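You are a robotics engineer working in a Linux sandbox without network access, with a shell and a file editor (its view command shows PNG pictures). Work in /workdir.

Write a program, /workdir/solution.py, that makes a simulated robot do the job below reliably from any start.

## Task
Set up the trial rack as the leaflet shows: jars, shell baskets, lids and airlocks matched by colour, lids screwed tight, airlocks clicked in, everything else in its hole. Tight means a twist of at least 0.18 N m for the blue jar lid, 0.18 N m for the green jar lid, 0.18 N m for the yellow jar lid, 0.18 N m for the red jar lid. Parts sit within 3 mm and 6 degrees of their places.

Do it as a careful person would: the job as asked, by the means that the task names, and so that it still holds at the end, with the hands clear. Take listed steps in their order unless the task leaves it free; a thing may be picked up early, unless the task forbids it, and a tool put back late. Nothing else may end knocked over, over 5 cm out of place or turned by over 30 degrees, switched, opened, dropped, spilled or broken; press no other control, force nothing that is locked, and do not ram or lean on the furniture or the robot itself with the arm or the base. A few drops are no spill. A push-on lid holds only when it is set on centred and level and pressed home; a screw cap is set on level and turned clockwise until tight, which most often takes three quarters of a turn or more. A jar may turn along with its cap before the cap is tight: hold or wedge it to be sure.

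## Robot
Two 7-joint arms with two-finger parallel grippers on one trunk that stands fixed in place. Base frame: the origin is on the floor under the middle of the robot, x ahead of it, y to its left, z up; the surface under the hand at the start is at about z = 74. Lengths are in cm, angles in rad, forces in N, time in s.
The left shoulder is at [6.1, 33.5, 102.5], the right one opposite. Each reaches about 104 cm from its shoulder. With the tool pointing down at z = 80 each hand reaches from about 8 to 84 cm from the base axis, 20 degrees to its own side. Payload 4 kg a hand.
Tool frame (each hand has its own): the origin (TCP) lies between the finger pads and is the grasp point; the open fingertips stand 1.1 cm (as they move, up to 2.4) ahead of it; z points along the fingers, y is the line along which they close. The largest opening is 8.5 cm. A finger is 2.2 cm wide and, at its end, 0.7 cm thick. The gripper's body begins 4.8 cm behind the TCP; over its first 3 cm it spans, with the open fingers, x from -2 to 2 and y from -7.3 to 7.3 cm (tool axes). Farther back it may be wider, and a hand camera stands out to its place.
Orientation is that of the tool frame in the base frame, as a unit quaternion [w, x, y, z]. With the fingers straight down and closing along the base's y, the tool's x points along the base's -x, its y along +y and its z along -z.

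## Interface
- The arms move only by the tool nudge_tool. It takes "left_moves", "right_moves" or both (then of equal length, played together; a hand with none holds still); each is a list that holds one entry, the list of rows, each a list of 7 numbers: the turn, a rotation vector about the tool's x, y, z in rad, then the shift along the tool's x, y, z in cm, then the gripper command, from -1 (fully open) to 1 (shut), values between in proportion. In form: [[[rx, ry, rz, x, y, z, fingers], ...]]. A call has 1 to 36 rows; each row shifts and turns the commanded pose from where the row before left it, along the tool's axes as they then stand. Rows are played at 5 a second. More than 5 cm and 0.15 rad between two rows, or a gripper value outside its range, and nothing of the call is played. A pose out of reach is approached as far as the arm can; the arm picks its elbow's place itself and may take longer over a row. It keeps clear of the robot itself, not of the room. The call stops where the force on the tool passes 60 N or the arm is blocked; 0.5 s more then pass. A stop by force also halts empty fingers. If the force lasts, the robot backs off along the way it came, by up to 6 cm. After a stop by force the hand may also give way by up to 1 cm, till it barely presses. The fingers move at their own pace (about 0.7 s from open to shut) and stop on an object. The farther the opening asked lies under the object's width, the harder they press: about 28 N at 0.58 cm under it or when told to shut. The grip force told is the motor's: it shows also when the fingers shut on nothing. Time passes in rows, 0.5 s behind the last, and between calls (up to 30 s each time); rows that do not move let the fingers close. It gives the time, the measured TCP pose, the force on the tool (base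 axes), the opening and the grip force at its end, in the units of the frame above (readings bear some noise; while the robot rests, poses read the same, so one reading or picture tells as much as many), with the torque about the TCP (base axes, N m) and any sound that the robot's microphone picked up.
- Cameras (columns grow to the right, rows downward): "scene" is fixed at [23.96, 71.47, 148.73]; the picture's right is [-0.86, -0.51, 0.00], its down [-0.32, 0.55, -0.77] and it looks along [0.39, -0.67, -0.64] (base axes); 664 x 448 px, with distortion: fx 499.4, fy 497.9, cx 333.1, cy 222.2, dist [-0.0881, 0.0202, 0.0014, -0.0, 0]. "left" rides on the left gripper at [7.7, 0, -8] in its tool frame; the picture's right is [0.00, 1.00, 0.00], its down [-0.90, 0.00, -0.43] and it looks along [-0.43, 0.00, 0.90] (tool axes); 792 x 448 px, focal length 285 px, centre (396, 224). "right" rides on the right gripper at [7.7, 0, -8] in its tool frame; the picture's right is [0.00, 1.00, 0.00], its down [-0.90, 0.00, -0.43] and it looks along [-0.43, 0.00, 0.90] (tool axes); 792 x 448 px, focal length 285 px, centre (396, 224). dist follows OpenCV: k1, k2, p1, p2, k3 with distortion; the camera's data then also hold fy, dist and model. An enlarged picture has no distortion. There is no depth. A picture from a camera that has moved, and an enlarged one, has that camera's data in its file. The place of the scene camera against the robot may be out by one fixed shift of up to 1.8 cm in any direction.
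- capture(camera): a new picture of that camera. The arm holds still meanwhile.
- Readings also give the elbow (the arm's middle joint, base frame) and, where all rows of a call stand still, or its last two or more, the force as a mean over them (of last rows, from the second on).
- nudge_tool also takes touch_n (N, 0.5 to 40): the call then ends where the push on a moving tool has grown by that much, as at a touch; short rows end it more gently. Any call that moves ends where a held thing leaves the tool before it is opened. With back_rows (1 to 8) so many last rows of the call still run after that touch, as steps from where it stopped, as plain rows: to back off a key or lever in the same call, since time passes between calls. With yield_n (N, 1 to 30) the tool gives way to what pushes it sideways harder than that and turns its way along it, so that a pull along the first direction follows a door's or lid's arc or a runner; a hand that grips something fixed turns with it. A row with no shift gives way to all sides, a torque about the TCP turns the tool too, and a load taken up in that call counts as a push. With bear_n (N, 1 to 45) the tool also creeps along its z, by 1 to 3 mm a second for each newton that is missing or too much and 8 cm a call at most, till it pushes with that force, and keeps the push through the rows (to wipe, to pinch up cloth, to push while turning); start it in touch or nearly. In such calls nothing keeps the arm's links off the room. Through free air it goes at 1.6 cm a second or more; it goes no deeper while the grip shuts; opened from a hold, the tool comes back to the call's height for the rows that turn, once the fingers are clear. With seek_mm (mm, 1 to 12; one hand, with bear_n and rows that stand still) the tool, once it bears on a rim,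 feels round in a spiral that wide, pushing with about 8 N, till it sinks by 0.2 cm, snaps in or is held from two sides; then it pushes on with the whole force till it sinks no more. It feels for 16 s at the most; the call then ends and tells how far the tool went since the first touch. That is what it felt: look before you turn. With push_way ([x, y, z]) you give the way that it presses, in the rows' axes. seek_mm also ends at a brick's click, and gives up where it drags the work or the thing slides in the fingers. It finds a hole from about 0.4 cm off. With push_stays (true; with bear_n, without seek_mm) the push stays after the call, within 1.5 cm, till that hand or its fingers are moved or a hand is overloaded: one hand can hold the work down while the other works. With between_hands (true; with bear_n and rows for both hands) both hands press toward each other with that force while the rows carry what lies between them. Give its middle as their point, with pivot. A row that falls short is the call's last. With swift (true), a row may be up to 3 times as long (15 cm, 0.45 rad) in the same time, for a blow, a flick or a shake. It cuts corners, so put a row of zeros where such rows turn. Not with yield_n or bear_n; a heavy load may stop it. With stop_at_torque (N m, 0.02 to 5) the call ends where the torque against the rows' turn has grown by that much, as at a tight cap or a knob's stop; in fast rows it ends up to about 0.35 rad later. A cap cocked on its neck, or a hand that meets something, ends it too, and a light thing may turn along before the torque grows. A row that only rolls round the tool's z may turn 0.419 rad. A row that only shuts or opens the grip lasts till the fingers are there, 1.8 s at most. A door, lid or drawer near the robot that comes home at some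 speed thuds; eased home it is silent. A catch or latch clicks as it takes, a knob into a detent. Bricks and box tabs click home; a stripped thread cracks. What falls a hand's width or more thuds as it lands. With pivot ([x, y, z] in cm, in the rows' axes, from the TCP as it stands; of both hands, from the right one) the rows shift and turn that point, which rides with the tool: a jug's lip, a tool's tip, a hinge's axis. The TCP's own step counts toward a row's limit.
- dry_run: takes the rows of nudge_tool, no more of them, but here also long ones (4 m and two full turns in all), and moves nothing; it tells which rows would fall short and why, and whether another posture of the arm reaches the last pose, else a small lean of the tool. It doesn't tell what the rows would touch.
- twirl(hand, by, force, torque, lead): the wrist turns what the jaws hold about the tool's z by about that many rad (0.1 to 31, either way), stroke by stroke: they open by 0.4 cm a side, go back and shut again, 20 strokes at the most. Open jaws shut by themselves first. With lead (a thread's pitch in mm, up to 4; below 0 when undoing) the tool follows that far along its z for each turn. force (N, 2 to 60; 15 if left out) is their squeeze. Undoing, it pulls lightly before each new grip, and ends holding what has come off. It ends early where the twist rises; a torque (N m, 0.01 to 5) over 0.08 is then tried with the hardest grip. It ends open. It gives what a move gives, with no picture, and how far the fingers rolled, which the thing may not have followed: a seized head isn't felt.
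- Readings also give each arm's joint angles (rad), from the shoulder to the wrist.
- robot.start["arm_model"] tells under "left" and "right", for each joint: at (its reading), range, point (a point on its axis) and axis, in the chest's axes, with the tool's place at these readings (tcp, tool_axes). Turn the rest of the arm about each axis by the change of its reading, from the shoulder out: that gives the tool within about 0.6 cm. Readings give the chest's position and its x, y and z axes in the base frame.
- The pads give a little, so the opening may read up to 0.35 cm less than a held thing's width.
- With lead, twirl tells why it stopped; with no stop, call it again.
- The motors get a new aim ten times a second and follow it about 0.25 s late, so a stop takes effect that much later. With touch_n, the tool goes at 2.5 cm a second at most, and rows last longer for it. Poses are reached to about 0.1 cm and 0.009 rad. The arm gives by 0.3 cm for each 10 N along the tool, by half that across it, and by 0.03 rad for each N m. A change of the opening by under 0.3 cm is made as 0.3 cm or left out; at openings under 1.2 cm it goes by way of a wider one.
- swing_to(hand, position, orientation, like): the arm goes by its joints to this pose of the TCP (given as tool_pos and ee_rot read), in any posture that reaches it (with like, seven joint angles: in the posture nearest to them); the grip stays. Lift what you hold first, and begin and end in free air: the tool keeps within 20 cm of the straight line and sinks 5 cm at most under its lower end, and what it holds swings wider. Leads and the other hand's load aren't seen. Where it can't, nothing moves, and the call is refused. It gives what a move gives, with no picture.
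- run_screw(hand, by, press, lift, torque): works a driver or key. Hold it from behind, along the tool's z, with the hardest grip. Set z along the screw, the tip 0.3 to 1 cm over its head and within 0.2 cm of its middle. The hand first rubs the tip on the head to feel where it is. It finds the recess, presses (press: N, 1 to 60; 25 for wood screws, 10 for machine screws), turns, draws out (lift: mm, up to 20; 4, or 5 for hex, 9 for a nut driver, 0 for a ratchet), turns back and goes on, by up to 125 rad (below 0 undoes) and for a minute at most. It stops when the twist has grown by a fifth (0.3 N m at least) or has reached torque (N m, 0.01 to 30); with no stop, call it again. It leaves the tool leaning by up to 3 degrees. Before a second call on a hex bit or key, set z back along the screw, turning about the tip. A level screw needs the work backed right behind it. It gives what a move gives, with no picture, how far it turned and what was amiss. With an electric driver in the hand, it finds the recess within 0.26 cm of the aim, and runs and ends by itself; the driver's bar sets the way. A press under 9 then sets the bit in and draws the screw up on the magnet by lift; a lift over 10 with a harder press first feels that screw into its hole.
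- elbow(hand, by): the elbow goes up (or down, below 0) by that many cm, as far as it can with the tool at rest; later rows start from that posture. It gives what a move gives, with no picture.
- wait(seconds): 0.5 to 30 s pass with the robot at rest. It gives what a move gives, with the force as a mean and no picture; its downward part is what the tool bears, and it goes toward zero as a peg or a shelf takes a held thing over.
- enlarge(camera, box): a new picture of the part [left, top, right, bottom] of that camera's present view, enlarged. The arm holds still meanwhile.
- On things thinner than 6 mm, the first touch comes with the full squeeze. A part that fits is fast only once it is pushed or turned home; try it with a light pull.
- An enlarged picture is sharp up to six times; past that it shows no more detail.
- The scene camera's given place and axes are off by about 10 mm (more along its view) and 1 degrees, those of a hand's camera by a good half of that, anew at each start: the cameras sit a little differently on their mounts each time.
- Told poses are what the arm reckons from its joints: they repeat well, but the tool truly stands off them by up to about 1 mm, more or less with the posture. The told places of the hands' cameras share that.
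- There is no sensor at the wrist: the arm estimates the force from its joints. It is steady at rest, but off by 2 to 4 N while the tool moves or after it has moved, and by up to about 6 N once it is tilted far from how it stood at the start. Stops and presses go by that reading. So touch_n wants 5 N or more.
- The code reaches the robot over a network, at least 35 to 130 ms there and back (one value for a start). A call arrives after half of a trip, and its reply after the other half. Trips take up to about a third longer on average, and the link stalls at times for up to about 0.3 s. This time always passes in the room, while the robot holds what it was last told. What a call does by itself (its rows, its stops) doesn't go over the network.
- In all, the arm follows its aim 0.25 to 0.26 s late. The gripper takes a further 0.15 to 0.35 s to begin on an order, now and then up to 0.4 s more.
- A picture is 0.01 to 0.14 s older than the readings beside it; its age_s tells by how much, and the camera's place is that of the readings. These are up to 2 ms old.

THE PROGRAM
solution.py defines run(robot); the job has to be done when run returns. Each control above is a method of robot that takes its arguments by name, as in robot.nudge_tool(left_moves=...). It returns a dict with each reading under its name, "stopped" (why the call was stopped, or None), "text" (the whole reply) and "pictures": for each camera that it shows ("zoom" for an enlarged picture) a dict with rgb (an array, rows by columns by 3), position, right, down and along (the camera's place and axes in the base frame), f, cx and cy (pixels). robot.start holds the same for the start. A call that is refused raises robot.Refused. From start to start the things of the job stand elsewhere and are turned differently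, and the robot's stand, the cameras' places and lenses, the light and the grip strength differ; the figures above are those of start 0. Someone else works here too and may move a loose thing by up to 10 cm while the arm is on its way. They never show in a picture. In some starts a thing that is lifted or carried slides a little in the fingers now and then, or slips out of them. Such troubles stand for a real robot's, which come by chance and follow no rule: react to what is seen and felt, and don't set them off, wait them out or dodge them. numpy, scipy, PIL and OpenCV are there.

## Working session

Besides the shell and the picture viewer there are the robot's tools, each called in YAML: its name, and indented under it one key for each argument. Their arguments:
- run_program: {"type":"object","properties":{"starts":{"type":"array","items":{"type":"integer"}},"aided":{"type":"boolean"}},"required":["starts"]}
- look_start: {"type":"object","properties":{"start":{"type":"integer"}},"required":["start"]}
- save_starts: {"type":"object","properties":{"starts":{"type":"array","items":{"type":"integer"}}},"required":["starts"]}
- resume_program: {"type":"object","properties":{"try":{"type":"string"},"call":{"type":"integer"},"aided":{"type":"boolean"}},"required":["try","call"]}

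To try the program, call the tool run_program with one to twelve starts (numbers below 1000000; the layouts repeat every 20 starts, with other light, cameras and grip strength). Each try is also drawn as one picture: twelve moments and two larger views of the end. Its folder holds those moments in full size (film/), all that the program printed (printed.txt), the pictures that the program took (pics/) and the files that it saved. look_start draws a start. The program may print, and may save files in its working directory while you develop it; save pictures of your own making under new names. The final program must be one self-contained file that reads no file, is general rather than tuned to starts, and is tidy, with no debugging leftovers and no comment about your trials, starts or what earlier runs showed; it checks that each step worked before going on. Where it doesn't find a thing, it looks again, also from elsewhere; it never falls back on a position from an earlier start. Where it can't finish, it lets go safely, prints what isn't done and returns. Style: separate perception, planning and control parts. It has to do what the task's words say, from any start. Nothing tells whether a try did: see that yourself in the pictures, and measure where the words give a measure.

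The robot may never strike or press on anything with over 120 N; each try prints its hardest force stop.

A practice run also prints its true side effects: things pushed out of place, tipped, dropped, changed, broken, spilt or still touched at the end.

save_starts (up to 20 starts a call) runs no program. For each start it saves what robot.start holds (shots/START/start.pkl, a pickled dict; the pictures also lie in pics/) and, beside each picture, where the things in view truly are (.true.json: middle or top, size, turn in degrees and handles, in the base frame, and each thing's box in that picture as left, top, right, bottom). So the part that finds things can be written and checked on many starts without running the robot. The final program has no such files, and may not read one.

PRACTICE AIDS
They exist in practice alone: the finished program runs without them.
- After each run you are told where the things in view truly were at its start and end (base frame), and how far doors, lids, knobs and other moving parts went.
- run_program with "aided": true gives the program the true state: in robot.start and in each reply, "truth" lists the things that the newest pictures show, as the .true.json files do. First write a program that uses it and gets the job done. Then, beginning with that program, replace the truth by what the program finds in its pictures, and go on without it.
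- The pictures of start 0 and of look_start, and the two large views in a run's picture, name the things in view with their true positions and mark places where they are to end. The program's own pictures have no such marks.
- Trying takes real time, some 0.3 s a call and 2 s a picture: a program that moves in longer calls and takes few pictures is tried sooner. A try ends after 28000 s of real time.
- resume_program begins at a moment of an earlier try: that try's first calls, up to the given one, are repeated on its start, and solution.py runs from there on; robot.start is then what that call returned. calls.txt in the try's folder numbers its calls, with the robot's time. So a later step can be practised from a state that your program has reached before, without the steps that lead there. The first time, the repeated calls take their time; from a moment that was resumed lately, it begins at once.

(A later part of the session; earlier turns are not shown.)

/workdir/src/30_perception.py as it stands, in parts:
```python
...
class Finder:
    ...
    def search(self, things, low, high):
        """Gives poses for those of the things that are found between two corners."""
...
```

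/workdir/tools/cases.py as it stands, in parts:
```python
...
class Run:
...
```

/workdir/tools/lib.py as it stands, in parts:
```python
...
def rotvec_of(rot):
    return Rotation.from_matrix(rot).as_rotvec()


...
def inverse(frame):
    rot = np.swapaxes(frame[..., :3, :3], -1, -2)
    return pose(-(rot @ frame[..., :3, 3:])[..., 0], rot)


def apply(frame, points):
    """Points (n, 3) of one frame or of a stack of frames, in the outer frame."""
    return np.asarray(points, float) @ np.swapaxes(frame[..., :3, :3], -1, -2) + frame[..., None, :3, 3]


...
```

```bash
cd /workdir; ls runs | tail -20; grep -n -A28 "MOVE.*marker" runs/013_start1/dev.txt | cut -c1-230 | head -60
```

```text
008_start30
008_start31
009_start32
009_start33
009_start34
009_start35
009_start36
009_start37
009_start38
009_start39
010_start0
011_start0
011_start4
012_start0
013_start1
013_start12
013_start13
013_start16
013_start3
013_start7
226:[604 1439s] MOVE 0.2s ('marker [43.97  4.01 77.91] tilt0.0 yaw0 truth[44.   4.  77.9] tilt0 yaw-90.0', 'left', 'cost 0.2 tilt 10', 4.8, 6.1, 'seat')
227-[606 1444s]   refit 1 sup 0.89 n96 share 0.91 [ 0.08  0.01 -0.03 -0.02  0.   -0.43] marker [44.05  4.01 77.88] tilt0.0 yaw-0 truth[44.   4.  77.9] tilt0 yaw-90.0 over inf
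228-[609 1451s]   took 4.49
229-[613 1459s]   anchor left [ 0.05  0.02  0.03  0.06 -0.01  0.08]
230-[613 1459s]   anchor right [-0.   -0.01  0.01  0.06  0.04 -0.03]
231-[613 1459s]   held 2 sup 0.82 in tool [-0.1   0.04  0.14 -0.31 -0.57 -0.38] marker [ 54.8  -12.48  82.87] tilt0.5 yaw1 truth[ 54.6 -12.5  83. ] tilt0 yaw-89.0
232-[615 1463s]   call nudge_tool left {'touch_n': 6.0} [54.27, -12.5, 83.62] F [0.7, 0.8, 0.3] T [-0.09, 0.14, -0.03] o 4.49 ['touch']
233-[615 1463s]   touch gap 2.01
234-[618 1464s]   anchor left [ 0.04  0.03  0.02  0.06 -0.03  0.07]
235-[618 1464s]   anchor right [-0.01 -0.01  0.    0.06  0.05 -0.01]
236-[618 1464s]   held 2 sup 0.72 in tool [-0.05  0.02  0.03 -0.18 -0.03 -0.14] marker [ 54.64 -12.46  82.88] tilt0.2 yaw0 truth[ 54.4 -12.5  83. ] tilt0 yaw-90.0
237-[620 1468s]   call nudge_tool left {'touch_n': 6.0} [54.19, -12.49, 83.63] F [-0.4, -0.9, 0.3] T [0.22, 0.11, -0.01] o 4.49 ['touch']
238-[620 1468s]   touch gap 1.98
239-[621 1475s]   call nudge_tool left {'bear_n': 9.0, 'seek_mm': 4} [53.46, -13.21, 83.51] F [2.6, -1.9, 7.4] T [0.09, 0.04, -0.08] o 4.52 ['the left tool went since the first touch: [-0.74, -0.67, -0.08]']
240-[621 1475s]   bear 9.0 {'seek_mm': 4} gap 1.86
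241-[624 1476s]   anchor left [ 0.05  0.02  0.03  0.06 -0.01  0.07]
242-[624 1476s]   anchor right [-0.01 -0.01 -0.    0.05  0.06 -0.02]
243-[624 1476s]   held 2 sup 0.80 in tool [-0.13 -0.06  0.07 -0.2   4.39  0.06] marker [ 54.52 -12.35  82.34] tilt5.3 yaw0 truth[ 54.2 -12.3  82.6] tilt1 yaw-89.0
244-[627 1478s]   anchor left [ 0.06  0.01  0.01  0.07 -0.02  0.05]
245-[627 1478s]   anchor right [ 0.01  0.03 -0.04  0.07  0.07 -0.01]
246-[627 1478s]   held 2 sup 0.72 in tool [ 0.08  0.01 -0.08  0.54 -1.95  0.31] marker [ 54.5  -12.49  83.05] tilt2.2 yaw-0 truth[ 54.2 -12.5  83.3] tilt4 yaw-89.0
247-[629 1482s]   call nudge_tool left {'touch_n': 6.0} [54.07, -12.43, 83.56] F [-0.7, 0.4, 0.9] T [-0.03, -0.05, -0.06] o 4.52 ['touch']
248-[629 1482s]   touch gap 1.94
249-[630 1496s]   call nudge_tool left {'bear_n': 9.0, 'seek_mm': 4} [54.21, -12.27, 82.62] F [-0.6, -1.6, 0.0] T [0.21, -0.07, -0.03] o 4.49 ['the left tool went since the first touch: [0.16, 0.19, -0.91]', 'stopped in row 6 (lef
250-[630 1496s]   bear 9.0 {'seek_mm': 4} gap 1.00
251-[631 1498s]   call nudge_tool left {'bear_n': 14.0} [54.31, -12.35, 81.12] F [-2.0, -1.2, 12.4] T [0.41, 0.06, -0.07] o 4.49 []
252-[631 1498s]   bear 14.0 {} gap -0.50
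253-[635 1501s]   anchor left [ 0.05  0.03  0.03  0.06 -0.03  0.05]
254-[635 1501s]   anchor right [-0.01 -0.05  0.03  0.02  0.01 -0.08]
```

```bash
cd /workdir; cat tools/cases.py; cat tools/ed.py; cat > /tmp/m1.py <<'E'
from cases import *
import glob
for d in ['011_start0','011_start4','012_start0','013_start1','013_start12','013_start13','013_start16','013_start3','013_start7']:
    try: R=Run(d)
    except Exception as e: print(d,e); continue
    c=R.cases[-1]; st=c['state']; rack=st['rack']
    out=[]
    for nm in ('batch marker','dosing cup','small pink funnel','small vinegar bottle'):
        t=[k['truth'][nm] for k in R.cases if nm in k['truth']]
        if t: out.append((nm[:9],apply(inverse(rack),[t[0]['centre']])[0].round(2),apply(inverse(rack),[t[-1]['centre']])[0].round(2),t[-1]['tilt']))
    print(d,rack[:3,3].round(2),np.degrees(rotvec_of(rack[:3,:3])).round(2)); 
    for o in out: print('   ',*o)
E
tools/py /tmp/m1.py
```

```text
"""offline access to cases.pkl of a run"""
import sys,glob,json,pickle,os
sys.path.insert(0,'/workdir/tools')
from lib import *
import lib
np.set_printoptions(precision=2,suppress=True,linewidth=200)
_TN={'funnel':'small pink funnel','bottle':'small vinegar bottle','marker':'batch marker','cup':'dosing cup'}
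def tname(p): return _TN.get(p.name) or f"{p.colour} "+{'jar':'trial jar','basket':'shell basket','lid':'jar lid','airlock':'airlock'}[p.kind.name]
class Run:
    def __init__(s,d):
        s.d=d if d.startswith('/') else '/workdir/runs/'+d
        s.cases=pickle.load(open(s.d+'/cases.pkl','rb'))
        fs=sorted(glob.glob(s.d+'/pics/*.png'),key=lambda f:(int(os.path.basename(f).split('_')[0]),f))
        s.files=[f for f in fs if not os.path.basename(f).startswith('000_')]
    def view(s,t):
        index,hand,balance,camera,tool,hulls=t
        f=s.files[index]; j=json.load(open(f[:-4]+'.json'))
        pic=dict(j,rgb=cv2.imread(f)[...,::-1])
        axes=np.array([pic["right"],pic["down"],pic["along"]]).T
        told=pose(pic["position"],Rotation.from_matrix(axes).as_matrix())
        mount=inverse(tool@Gripper.CAMERA)@camera
        v=View(hand,pic,balance,mount,hulls.astype(float))
        v.camera,v.tool,v.file=camera,tool,f
        return v
    def load(s,c):
        sc=Scene(np.random.default_rng(0)); st=c['state']; sc.set_rack(st['rack']); sc.leaflet.pose=st['leaflet']
        for p in sc.parts:
            p.pose=st['parts'][p.name]
            if p.name in st['handled']: sc.handled.add(p)
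        part=next((p for p in sc.parts if p.name==c.get('part')),None)
        return sc,part,[s.view(t) for t in c['views']]
    def at(s,n,kind=None): return next(c for c in s.cases if c['n']==n and kind in(None,c['kind']))
PAL=np.array([[150,110,70],[0,60,255],[0,200,0],[255,255,0],[255,0,0],[255,100,220],[255,130,0],[130,70,0],[170,170,170],[255,255,255],[0,0,0],[255,150,150],[60,0,70]],np.uint8)
def crop(view,things,point,half=70,scale=4,labels=True,blockers=()):
    c=view.project(point).round().astype(int)
    H,W=view.rgb.shape[:2]
    x0,y0=np.clip(c[0]-half,0,max(W-2*half,0)),np.clip(c[1]-half,0,max(H-2*half,0))
    out=[]
    for k,im in enumerate([view.rgb,view.rgb]+[PAL[view.labels]]*labels):
        im=cv2.resize(im[y0:y0+2*half,x0:x0+2*half],None,fx=scale,fy=scale,interpolation=cv2.INTER_CUBIC if k<2 else cv2.INTER_NEAREST)
        if k:
          for th,col in zip(things,[(0,255,255),(255,0,255),(0,255,0)]*9):
            e=visible_edges(th,view.variant(view.all_labels),blockers,glass=True)
            for p in view.project(e.points): cv2.circle(im,tuple((((p-[x0,y0])+0.5)*scale).round().astype(int).tolist()),1,col,-1)
        out.append(im)
    return np.hstack(out)
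def save(name,rows):
    w=max(r.shape[1] for r in rows)
    cv2.imwrite(name,np.vstack([np.pad(r,((0,0),(0,w-r.shape[1]),(0,0))) for r in rows])[...,::-1])
def sub(f,a,b,n=1):
    import glob
    f=glob.glob(f'/workdir/src/{f}*.py')[0] if '/' not in f else f
    s=open(f).read(); assert s.count(a)>=1,(f,a); assert n==0 or s.count(a)==1,('many',f,a); open(f,'w').write(s.replace(a,b))
def between(f,a,b,new):
    """replace from a up to (not including) b; b=None: to the end"""
    import glob
    f=glob.glob(f'/workdir/src/{f}*.py')[0] if '/' not in f else f
    s=open(f).read(); i=s.index(a); j=len(s) if b is None else s.index(b,i); open(f,'w').write(s[:i]+new+s[j:])
011_start0 [Errno 2] No such file or directory: '/workdir/runs/011_start0/cases.pkl'
011_start4 [Errno 2] No such file or directory: '/workdir/runs/011_start4/cases.pkl'
012_start0 [58.88 -5.   77.89] [-0.05  0.05  0.06]
    batch mar [-14.88   4.02  -0.  ] [-14.88   4.02  -0.  ] 0
    dosing cu [-21.47   7.93  -0.7 ] [-21.47   7.93  -0.7 ] 0
    small pin [-14.69  -6.58  -0.11] [-14.69  -6.58  -0.11] 0
    small vin [-21.51 -26.68   1.67] [-21.51 -26.68   1.67] 0
013_start1 [58.98  0.04 77.94] [-0.01 -0.    0.1 ]
    batch mar [-14.97   3.99  -0.04] [ -4.4  -12.43   0.75] 0
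    dosing cu [-21.16  10.5   -0.74] [-4.48 -4.13  0.06] 0
    small pin [-20.37   1.5   -0.14] [-4.37  4.57  0.86] 0
    small vin [ -7.45 -41.63   1.65] [-4.45 13.07  2.46] 0
013_start12 [53.88 10.02 77.96] [-0.01  0.02  0.08]
    batch mar [-14.88   4.    -0.06] [ -4.9  -12.41   2.94] 0
    dosing cu [-20.17  11.31  -0.77] [-4.19 -4.01  0.04] 0
    small pin [-22.48  -0.79  -1.07] [-4.28  4.39  0.84] 0
    small vin [ 17.48 -27.84  -1.85] [-4.26 12.99  2.44] 0
013_start13 [54.07  5.01 77.91] [-0.04  0.01  0.11]
    batch mar [-15.07   4.02  -0.01] [ -4.5  -12.4    0.78] 0
    dosing cu [14.76 15.87 -2.19] [-4.48 -4.    0.09] 0
    small pin [-20.07   0.93  -0.11] [-4.37  4.5   0.9 ] 0
    small vin [-13.9  -15.98   1.68] [-4.45 13.    2.5 ] 0
013_start16 [49.04 -9.92 77.92] [0.   0.01 0.12]
    batch mar [-15.03   3.95  -0.02] [ -4.46 -12.67   0.78] 0
    dosing cu [-18.1   17.76  -0.72] [-4.34 -3.97  0.08] 0
    small pin [-17.55  -4.95  -0.12] [-4.43  4.53  0.88] 0
    small vin [-20.27 -15.54   1.68] [-4.51 12.93  2.48] 0
013_start3 [58.97  0.04 77.93] [ 0.   -0.02  0.06]
    batch mar [-14.97   3.98  -0.03] [ -4.39 -12.43   0.77] 0
    dosing cu [-10.68  -1.23  -0.73] [-4.38 -4.03  0.07] 0
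    small pin [-21.77   9.08  -0.13] [-4.37  4.47  0.87] 0
    small vin [-18.88  -8.92   1.67] [-4.36 12.97  2.47] 0
013_start7 [ 69.   -10.01  77.9 ] [ 0.    0.02 -0.04]
    batch mar [-15.     4.    -0.01] [ -4.29 -12.39   0.79] 0
    dosing cu [-21.61  16.9   -0.71] [-4.39 -3.99  0.09] 0
    small pin [-20.4    8.6   -0.11] [-4.3   4.41  0.89] 0
    small vin [-12.27 -39.6    1.69] [-4.41 12.91  2.49] 0
```

```bash
cd /workdir; cat > tools/gaps.py <<'E'
import sys,re,glob,collections
T=collections.defaultdict(list)
for d in sys.argv[1:]:
  for f in sorted(glob.glob(f'/workdir/runs/{d}*/dev.txt')):
    kind=None
    for l in open(f):
        m=re.search(r"MOVE .*?\('(?:\w+ )?(jar|basket|lid|airlock|funnel|bottle|marker|cup) ",l)
        if m: kind=m.group(1) if "'seat'" in l else 'rest'; T[kind].append([f.split('start')[1].split('/')[0]+':'])
        m=re.search(r'touch gap (\S+)',l)
        if m and kind: T[kind][-1].append(m.group(1))
        m=re.search(r'  bear (\S+) (\{.*\}) gap (\S+)',l)
        if m and kind: T[kind][-1].append(('S' if 'seek' in m.group(2) else 'b'+m.group(1).split('.')[0]+'>')+m.group(3))
        if 'snap' in l and kind: T[kind][-1].append('SNAP')
for k,v in T.items(): print(k,' | '.join(' '.join(x) for x in v))
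E
python3 tools/gaps.py 013
```

```text
jar 1: | 1: | 1: | 1: | 1: | 1: | 1: | 1: -0.10 | 1: -0.08 | 1: 1.81 1.73 b14>-0.21 | 12: -0.05 | 12: -0.12 | 12: -0.17 | 12: 1.72 b14>-0.19 | 13: 1.73 b14>1.68 | 13: -0.10 | 13: | 13: -0.09 | 13: -0.15 | 16: -0.12 | 16: -0.08 | 16: -0.16 | 16: -0.15 | 3: | 3: | 3: | 3: | 3: | 3: | 3: | 3: -0.11 | 3: -0.13 | 3: -0.12 | 7: -0.07 | 7: | 7: -0.55 | 7: -0.18 | 7: -0.19 | 7: -0.10
rest 1: -0.45 | 12: 0.04 | 12: 0.05 | 13: -0.16 | 13: -0.00 | 16: -0.09 | 16: 0.02
basket 1: -0.00 | 1: 0.01 | 1: 0.06 | 12: 0.01 | 12: -0.08 | 12: -0.06 | 12: 0.00 | 13: -0.04 | 13: -0.03 | 13: -0.00 | 16: 0.06 | 16: 0.02 | 16: 0.09 | 3: -0.02 | 3: 0.04 | 3: -0.02 | 7: 0.04 | 7: -0.04 | 7: -0.04 | 7: 0.43 b14>0.35
lid 1: -0.05 | 1: -0.07 | 1: 0.05 | 12: -0.12 | 12: -0.08 | 12: 1.81 -0.03 | 12: -0.09 | 13: 0.38 b14>-0.08 | 13: -0.12 | 13: -0.09 | 16: -0.10 | 16: -0.08 | 16: -0.13 | 3: -0.02 | 3: -0.22 | 3: -0.02 | 7: -0.03 | 7: -0.13 | 7: 0.00 | 7: -0.12 | 7: -0.08
airlock 1: 0.08 SNAP b25>-0.11 | 1: 0.10 SNAP b25>-0.10 | 1: 0.06 SNAP b25>-0.07 | 12: 0.09 SNAP b25>-0.13 | 12: 0.06 SNAP b25>-0.16 | 12: 0.12 SNAP b25>-0.07 | 12: 0.03 SNAP b25>-0.18 | 13: 0.10 SNAP b25>-0.03 | 13: 0.82 SNAP b25>-0.21 | 13: 1.39 b25>0.82 b32>0.60 -0.00 | 13: 0.08 SNAP b25>-0.07 | 16: 0.11 SNAP b25>-0.03 | 16: 0.07 SNAP b25>-0.09 | 16: 0.73 SNAP b25>-0.01 | 3: 0.14 SNAP b25>-0.07 | 3: 1.08 b25>0.88 b32>-0.28 | 3: 0.02 SNAP b25>-0.20 | 7: 0.43 SNAP b25>0.24 b25>0.18 b32>-1.23 b25>0.26 b32>-0.70 b25>0.24 b32>-0.97 b25>0.28 b32>-1.13 b25>0.25 b32>-0.96 b25>0.27 b32>-0.85 | 7: 0.87 SNAP b25>-0.05 | 7: 0.05 SNAP b25>-0.13 | 7: SNAP b25>-0.05
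funnel 1: -0.01 | 12: -0.03 | 13: -0.00 | 16: -0.01 | 3: -0.06 | 7: -0.08
bottle 1: 0.01 | 12: 0.00 | 13: -0.04 | 16: 0.14 | 3: 0.02 | 7: 0.02
marker 1: 2.01 1.98 S1.86 1.94 S1.00 b14>-0.50 | 12: 2.00 1.96 S1.69 b14>1.69 1.80 b14>1.77 1.99 S1.77 b14>1.76 | 13: 2.13 1.90 1.94 S-0.27 | 16: 1.99 1.93 S-0.26 | 3: 2.11 -0.01 | 7: 2.11 2.14 S-0.06
cup 1: 0.10 | 12: 0.03 | 13: 0.03 | 16: 0.07 | 3: 0.02 | 7: -0.04
```

```bash
cd /workdir; n=$(grep -n "MOVE.*airlock" runs/013_start7/dev.txt | head -1 | cut -d: -f1); sed -n "$n,+32p" runs/013_start7/dev.txt | grep -v anchor | cut -c1-220; echo; n=$(grep -n "touch gap 1.08" runs/013_start3/dev.txt | head -1 | cut -d: -f1); sed -n "$((n-6)),+30p" runs/013_start3/dev.txt | grep -v anchor | cut -c1-220
```

```text
[449 1176s] MOVE 1.3s ('blue airlock [ 72.97 -49.05  78.04] tilt0.0 yaw-101 truth[ 73. -49.  78.] tilt0 yaw-90.0', 'right', 'cost 0.6 tilt 20', 5.4, 4.6, 'seat')
[451 1182s]   refit 1 sup 0.90 n38 share 0.77 [0.02 0.04 0.   0.   0.   0.  ] blue airlock [ 72.99 -49.01  78.04] tilt0.0 yaw-101 truth[ 73. -49.  78.] tilt0 yaw-90.0 over inf
[454 1188s]   took 2.94
[458 1197s]   held 2 sup 0.88 in tool [-0.06 -0.01  0.05  0.03  0.44  0.02] blue airlock [72.    2.63 91.57] tilt0.3 yaw-105 truth[72.   2.7 91.6] tilt1 yaw-98.0
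[460 1201s]   call nudge_tool right {'touch_n': 6.0} [71.72, 2.7, 92.08] F [0.2, 0.3, 0.9] T [-0.16, 0.09, 0.0] o 2.94 ['touch']
[460 1201s]   touch gap 0.43
[461 1203s]   call nudge_tool right {'bear_n': 25} [71.91, 2.81, 91.89] F [-3.2, -2.0, 21.9] T [-0.22, 0.0, 0.04] o 2.91 ['heard: snap']
[461 1203s]   bear 25 {} gap 0.24
[465 1206s]   refit 2 sup 0.90 n55 share 0.94 [ 0.09  0.02  0.3   0.29  0.04 -0.  ] blue airlock [72.11  2.73 88.7 ] tilt0.3 yaw-105 truth[72.1  2.8 88.7] tilt0 yaw-99.0 over 0.30
[469 1219s] PRESS blue airlock
[471 1225s]   refit 1 sup 0.92 n49 share 0.93 [0.04 0.03 0.01 0.   0.   0.01] blue airlock [72.15  2.76 88.71] tilt0.3 yaw-105 truth[72.1  2.8 88.7] tilt0 yaw-99.0 over 0.30
[474 1230s]   took 2.91
[475 1232s]   call nudge_tool left {'bear_n': 25} [72.21, 2.72, 91.8] F [-4.8, 2.7, 22.4] T [-0.16, -0.22, 0.01] o 2.91 []
[475 1232s]   bear 25 {} gap 0.18
[476 1234s]   call nudge_tool left {'bear_n': 32} [72.27, 2.71, 90.39] F [-4.0, 1.3, 26.1] T [0.04, -0.05, -0.14] o 2.88 []
[476 1234s]   bear 32 {} gap -1.23
[479 1237s]   refit 1 sup 0.86 n47 share 0.98 [ 0.07 -0.01  0.28 -0.58  0.28  0.  ] blue airlock [72.1   2.69 88.68] tilt0.7 yaw-105 truth[72.1  2.7 88.7] tilt0 yaw-100.0 over 0.28
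[480 1242s] PRESS blue airlock
[482 1248s]   refit 1 sup 0.88 n48 share 0.91 [ 0.12 -0.01  0.01 -0.   -0.    0.01] blue airlock [72.22  2.68 88.69] tilt0.7 yaw-105 truth[72.1  2.7 88.7] tilt0 yaw-100.0 over 0.28
[485 1254s]   took 2.91
[486 1256s]   call nudge_tool left {'bear_n': 25} [72.22, 2.72, 91.94] F [-3.4, 2.8, 24.2] T [-0.03, -0.06, 0.1] o 2.91 []
[486 1256s]   bear 25 {} gap 0.26
[487 1257s]   call nudge_tool left {'bear_n': 32} [72.34, 2.69, 90.98] F [-2.7, 2.3, 26.6] T [0.07, -0.01, -0.12] o 2.88 []
[487 1257s]   bear 32 {} gap -0.70
[490 1260s]   refit 1 sup 0.86 n47 share 0.98 [ 0.11 -0.04  0.26 -0.59 -0.07  0.01] blue airlock [72.13  2.67 88.66] tilt0.6 yaw-105 truth[72.1  2.7 88.7] tilt0 yaw-100.0 over 0.26
[491 1266s] PRESS blue airlock
[493 1272s]   refit 1 sup 0.91 n50 share 0.93 [0.09 0.01 0.01 0.   0.   0.  ] blue airlock [72.22  2.68 88.67] tilt0.6 yaw-105 truth[72.1  2.7 88.7] tilt0 yaw-100.0 over 0.27

[475 1139s]   refit 1 sup 0.86 n45 share 1.00 [-0.07 -0.09  0.02 -0.32  1.08 -0.56] yellow airlock [54.89 22.71 77.93] tilt11.0 yaw60 over inf
[478 1145s]   took 3.12
[482 1153s]   held 2 sup 0.84 in tool [ 0.09  0.01  0.02 -0.03 -1.34 -0.  ] yellow airlock [62.07 -4.17 91.52] tilt1.4 yaw60
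[484 1157s]   call nudge_tool left {'touch_n': 6.0} [61.9, -4.37, 92.68] F [-0.9, 0.3, 1.7] T [-0.1, -0.09, 0.16] o 2.96 ['touch']
[484 1157s]   touch gap 1.08
[485 1159s]   call nudge_tool left {'bear_n': 25} [61.82, -4.64, 92.48] F [-3.9, 1.0, 22.9] T [0.06, 0.48, 0.22] o 2.96 []
[485 1159s]   bear 25 {} gap 0.88
[486 1160s]   call nudge_tool left {'bear_n': 32} [61.68, -4.94, 91.32] F [-6.2, -0.8, 24.3] T [0.02, 0.5, 0.31] o 2.89 []
[486 1160s]   bear 32 {} gap -0.28
[490 1163s]   refit 2 sup 0.46 n65 share 0.29 [-0.03 -0.02  0.06 -0.12 -0.16  0.  ] yellow airlock None over inf
[490 1163s] MISHAP the yellow airlock did not stay where it was put
[519 1219s] update 3s 12 missing ['yellow airlock'] found []
[547 1276s] update 5s 24 missing ['yellow airlock'] found []
[547 1276s] MOVE 1.4s ('red airlock [ 58.36 -47.44  75.33] tilt88.6 yaw-75', 'right', 'cost 4.4 tilt 90', 5.2, 4.6, 'seat')
[549 1288s]   refit 1 sup 0.92 n73 share 0.96 [-0.01  0.32 -0.01 -0.45 -0.01  0.08] red airlock [ 58.34 -47.12  75.32] tilt88.1 yaw-75 over inf
[552 1296s]   took 3.0
[556 1308s]   held 2 sup 0.80 in tool [ 0.2   0.04 -0.22 -0.02  0.29 -1.45] red airlock [ 61.98 -12.8   91.71] tilt1.5 yaw75
[558 1313s]   call nudge_tool right {'touch_n': 6.0} [62.04, -14.2, 90.32] F [-0.7, -1.1, 1.1] T [0.07, -0.26, -0.05] o 3.0 ['heard: thud', 'touch']
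[558 1313s]   touch gap 0.02
[559 1315s]   call nudge_tool right {'bear_n': 25} [62.1, -14.14, 90.1] F [-2.1, -2.6, 24.0] T [0.18, -0.32, -0.03] o 2.96 ['heard: snap']
[559 1315s]   bear 25 {} gap -0.20
[563 1318s]   refit 2 sup 0.88 n85 share 0.96 [-0.   -0.04 -0.12 -0.33  1.65 -0.01] red airlock [ 62.02 -12.76  88.31] tilt1.7 yaw75 over -0.12
[567 1331s] MISHAP the yellow airlock is not to be seen
```

```bash
cd /workdir; ls runs/013_start7 | grep -v state_; grep -n -B3 -A22 "stop_at_torque" runs/013_start7/dev.txt | grep -v anchor | cut -c1-260 | head -70; grep -h "twirl" runs/013_start1/dev.txt | cut -c1-420 | head -4
```

```text
calls.txt
cases.pkl
dev.txt
film
film.png
pics
printed.txt
solution.py
119-[278 647s]   refit 2 sup 0.82 n199 share 0.93 [-0.14 -0.03 -0.1   0.04 -0.46 -0.02] blue lid [71.97  2.67 84.95] tilt0.4 yaw15 truth[71.9  2.7 85. ] tilt0 yaw124.0 over -0.10
120-[282 663s]   refit 1 sup 0.96 n109 share 0.96 [-0.04 -0.04 -0.    0.02 -0.04  0.12] blue lid [71.93  2.62 84.95] tilt0.5 yaw15 truth[71.9  2.7 85. ] tilt0 yaw124.0 over -0.10
121:[286 680s]   call nudge_tool left {'stop_at_torque': 0.27} [71.93, 2.87, 85.98] F [-1.0, -0.3, -0.9] T [-0.01, -0.18, 0.12] o 5.39 []
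122:[290 696s]   call nudge_tool left {'stop_at_torque': 0.27} [71.86, 2.89, 85.92] F [-0.6, 0.4, -1.4] T [0.14, -0.17, 0.06] o 5.39 []
123:[294 706s]   call nudge_tool left {'stop_at_torque': 0.27} [71.68, 2.65, 85.9] F [-1.1, 0.3, -0.8] T [-0.15, 0.02, 0.07] o 5.39 ['stopped in row 11 (left hand): the torque grew by the amount asked; the commanded pose is now the measured one']
125-[298 709s]   refit 1 sup 0.95 n102 share 1.00 [ 0.1   0.07 -0.23 -0.39 -0.54 -0.01] blue lid [72.03  2.69 84.65] tilt1.1 yaw15 truth[72.   2.7 84.8] tilt0 yaw-79.0 over -0.40
126-[298 709s] SCREWED blue lid False True
127-[299 714s] MOVE 0.4s ('green lid [ 51.58 -29.63  76.82] tilt0.0 yaw40 truth[ 51.6 -29.6  76.8] tilt0 yaw-80.0', 'right', 'cost 0.3 tilt 10', 2.0, 7.0, 'seat')
128-[301 719s]   refit 1 sup 0.96 n108 share 0.92 [-0.04 -0.03 -0.01  0.04 -0.03  0.03] green lid [ 51.53 -29.66  76.81] tilt0.0 yaw40 truth[ 51.6 -29.6  76.8] tilt0 yaw-80.0 over inf
129-[304 726s]   took 5.39
132-[308 734s]   held 2 sup 0.83 in tool [ 0.11  0.02  0.   -0.05  1.1  -0.01] green lid [72.25 -5.75 88.95] tilt1.2 yaw45 truth[72.2 -5.7 89. ] tilt0 yaw-76.0
133-[310 739s]   call nudge_tool right {'touch_n': 6.0} [71.81, -5.85, 86.05] F [0.9, 1.1, 3.2] T [-0.3, 0.19, 0.06] o 5.39 ['touch']
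134-[310 739s]   touch gap -0.13
137-[314 741s]   refit 2 sup 0.95 n180 share 1.00 [-0.01 -0.13 -0.13  0.03 -0.79 -0.02] green lid [72.01 -5.82 84.92] tilt0.8 yaw45 truth[72.  -5.8 85. ] tilt0 yaw-76.0 over -0.13
138-[318 757s]   refit 1 sup 0.95 n109 share 0.98 [-0.14 -0.06  0.    0.03 -0.    0.34] green lid [71.87 -5.88 84.92] tilt0.8 yaw45 truth[72.  -5.8 85. ] tilt0 yaw-76.0 over -0.13
139:[322 770s]   call nudge_tool right {'stop_at_torque': 0.27} [71.62, -5.68, 86.0] F [-1.4, 0.0, 0.6] T [-0.16, 0.05, 0.12] o 5.39 []
140:[326 787s]   call nudge_tool right {'stop_at_torque': 0.27} [71.64, -5.7, 85.87] F [-1.4, -0.1, 0.1] T [-0.32, 0.28, 0.09] o 5.39 []
141:[330 805s]   call nudge_tool right {'stop_at_torque': 0.27} [71.65, -5.69, 85.85] F [-0.1, -0.8, 1.0] T [0.03, 0.16, -0.01] o 5.39 []
142:[334 821s]   call nudge_tool right {'stop_at_torque': 0.27} [71.67, -5.68, 85.79] F [-1.3, -1.1, 1.2] T [-0.12, 0.15, 0.14] o 5.39 []
143:[338 837s]   call nudge_tool right {'stop_at_torque': 0.27} [71.61, -5.68, 85.72] F [-1.5, 0.5, -0.3] T [-0.14, 0.19, 0.07] o 5.39 []
144:[342 856s]   call nudge_tool right {'stop_at_torque': 0.27} [71.6, -5.69, 85.62] F [-0.8, 1.7, 0.3] T [-0.19, 0.04, -0.05] o 5.39 ['stopped in row 34 (right hand): the torque grew by the amount asked; the commanded pose is now the measured one']
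146-[346 859s]   refit 1 sup 0.94 n98 share 0.98 [ 0.12  0.12 -0.16 -1.13  0.1  -0.05] green lid [71.99 -5.76 84.33] tilt1.3 yaw45 truth[72.  -5.7 84.4] tilt0 yaw114.0 over -0.72
147-[346 859s] SCREWED green lid False True
148-[347 865s] MOVE 0.2s ('yellow lid [ 47.37 -44.37  76.78] tilt0.0 yaw-52', 'right', 'cost 0.1 tilt 0', 2.0, 7.0, 'seat')
149-[349 871s]   refit 1 sup 0.97 n118 share 0.96 [ 0.04  0.07 -0.   -0.04 -0.   -0.01] yellow lid [ 47.4  -44.3   76.78] tilt0.0 yaw-52 over inf
150-[352 879s]   took 5.39
151-[354 888s]   call nudge_tool left {} [45.93, -5.92, 104.14] F [-2.1, 2.0, -0.4] T [-0.36, -0.29, -0.14] o 1.43 ['left hand out of reach, approached as far as the arm can: row 19 (row 19: the arm would meet the other arm; short by 2.5 cm and 0.017 rad)']
152-[354 888s] MISHAP the left hand did not get through (it fell short)
154-[357 893s]   held 1 sup 0.79 in tool [ 0.01  0.   -0.11 -0.    1.66  0.01] yellow lid [ 71.99 -37.02  78.79] tilt1.6 yaw-45
155-[359 896s]   call nudge_tool right {'touch_n': 6.0} [72.02, -37.08, 77.88] F [-0.4, 0.7, 3.6] T [-0.25, 0.05, 0.02] o 5.39 ['touch']
156-[359 896s]   touch gap 0.00
158-[362 899s]   refit 1 sup 0.90 n117 share 0.94 [ 0.03 -0.1  -0.12 -1.14 -0.1   0.01] yellow lid [ 72.   -37.11  76.68] tilt1.1 yaw-45 over inf
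159-[395 962s] update 1s 12 missing [] found []
160-[395 962s] MOVE 0.2s ('yellow lid [ 72.   -37.11  76.68] tilt1.1 yaw-45', 'right', 'cost 0.1 tilt 0', 2.0, 7.0, 'seat')
161-[397 969s]   refit 1 sup 0.96 n115 share 0.90 [-0.09 -0.03 -0.    0.03 -0.02  0.41] yellow lid [ 71.92 -37.14  76.68] tilt1.1 yaw-45 over inf
162-[400 977s]   took 5.33
165-[404 984s]   held 2 sup 0.71 in tool [ 0.03  0.01 -0.06  0.39 -0.31  0.  ] yellow lid [ 72.03 -14.37  89.11] tilt0.4 yaw-45
166-[406 990s]   call nudge_tool right {'touch_n': 6.0} [71.93, -14.31, 86.0] F [-0.2, 0.8, 2.8] T [-0.27, 0.11, 0.03] o 5.33 ['touch']
[452 1024s]   call twirl left {'hand': 'left', 'by': 12, 'force': 15, 'torque': 0.27, 'lead': 3.0} [61.94, 4.34, 85.69] F [0.2, 0.4, -1.5] T [0.11, 0.11, -0.11] o 6.67 ['fingers rolled: 9.128', 'strokes: 6', 'stopped: the twist at the wrist rose to the torque asked for']
[480 1129s]   call twirl right {'hand': 'right', 'by': 12, 'force': 15, 'torque': 0.27, 'lead': 3.0} [61.98, -4.1, 85.51] F [-0.5, 2.0, 1.8] T [-0.13, -0.19, 0.09] o 6.73 ['fingers rolled: 9.285', 'strokes: 5', 'stopped: the twist at the wrist rose to the torque asked for']
[506 1230s]   call twirl right {'hand': 'right', 'by': 12, 'force': 15, 'torque': 0.27, 'lead': 3.0} [61.94, -12.68, 85.55] F [-2.2, 0.2, 2.3] T [0.07, -0.24, 0.03] o 6.77 ['fingers rolled: 9.006', 'strokes: 5', 'stopped: the twist at the wrist rose to the torque asked for']
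```

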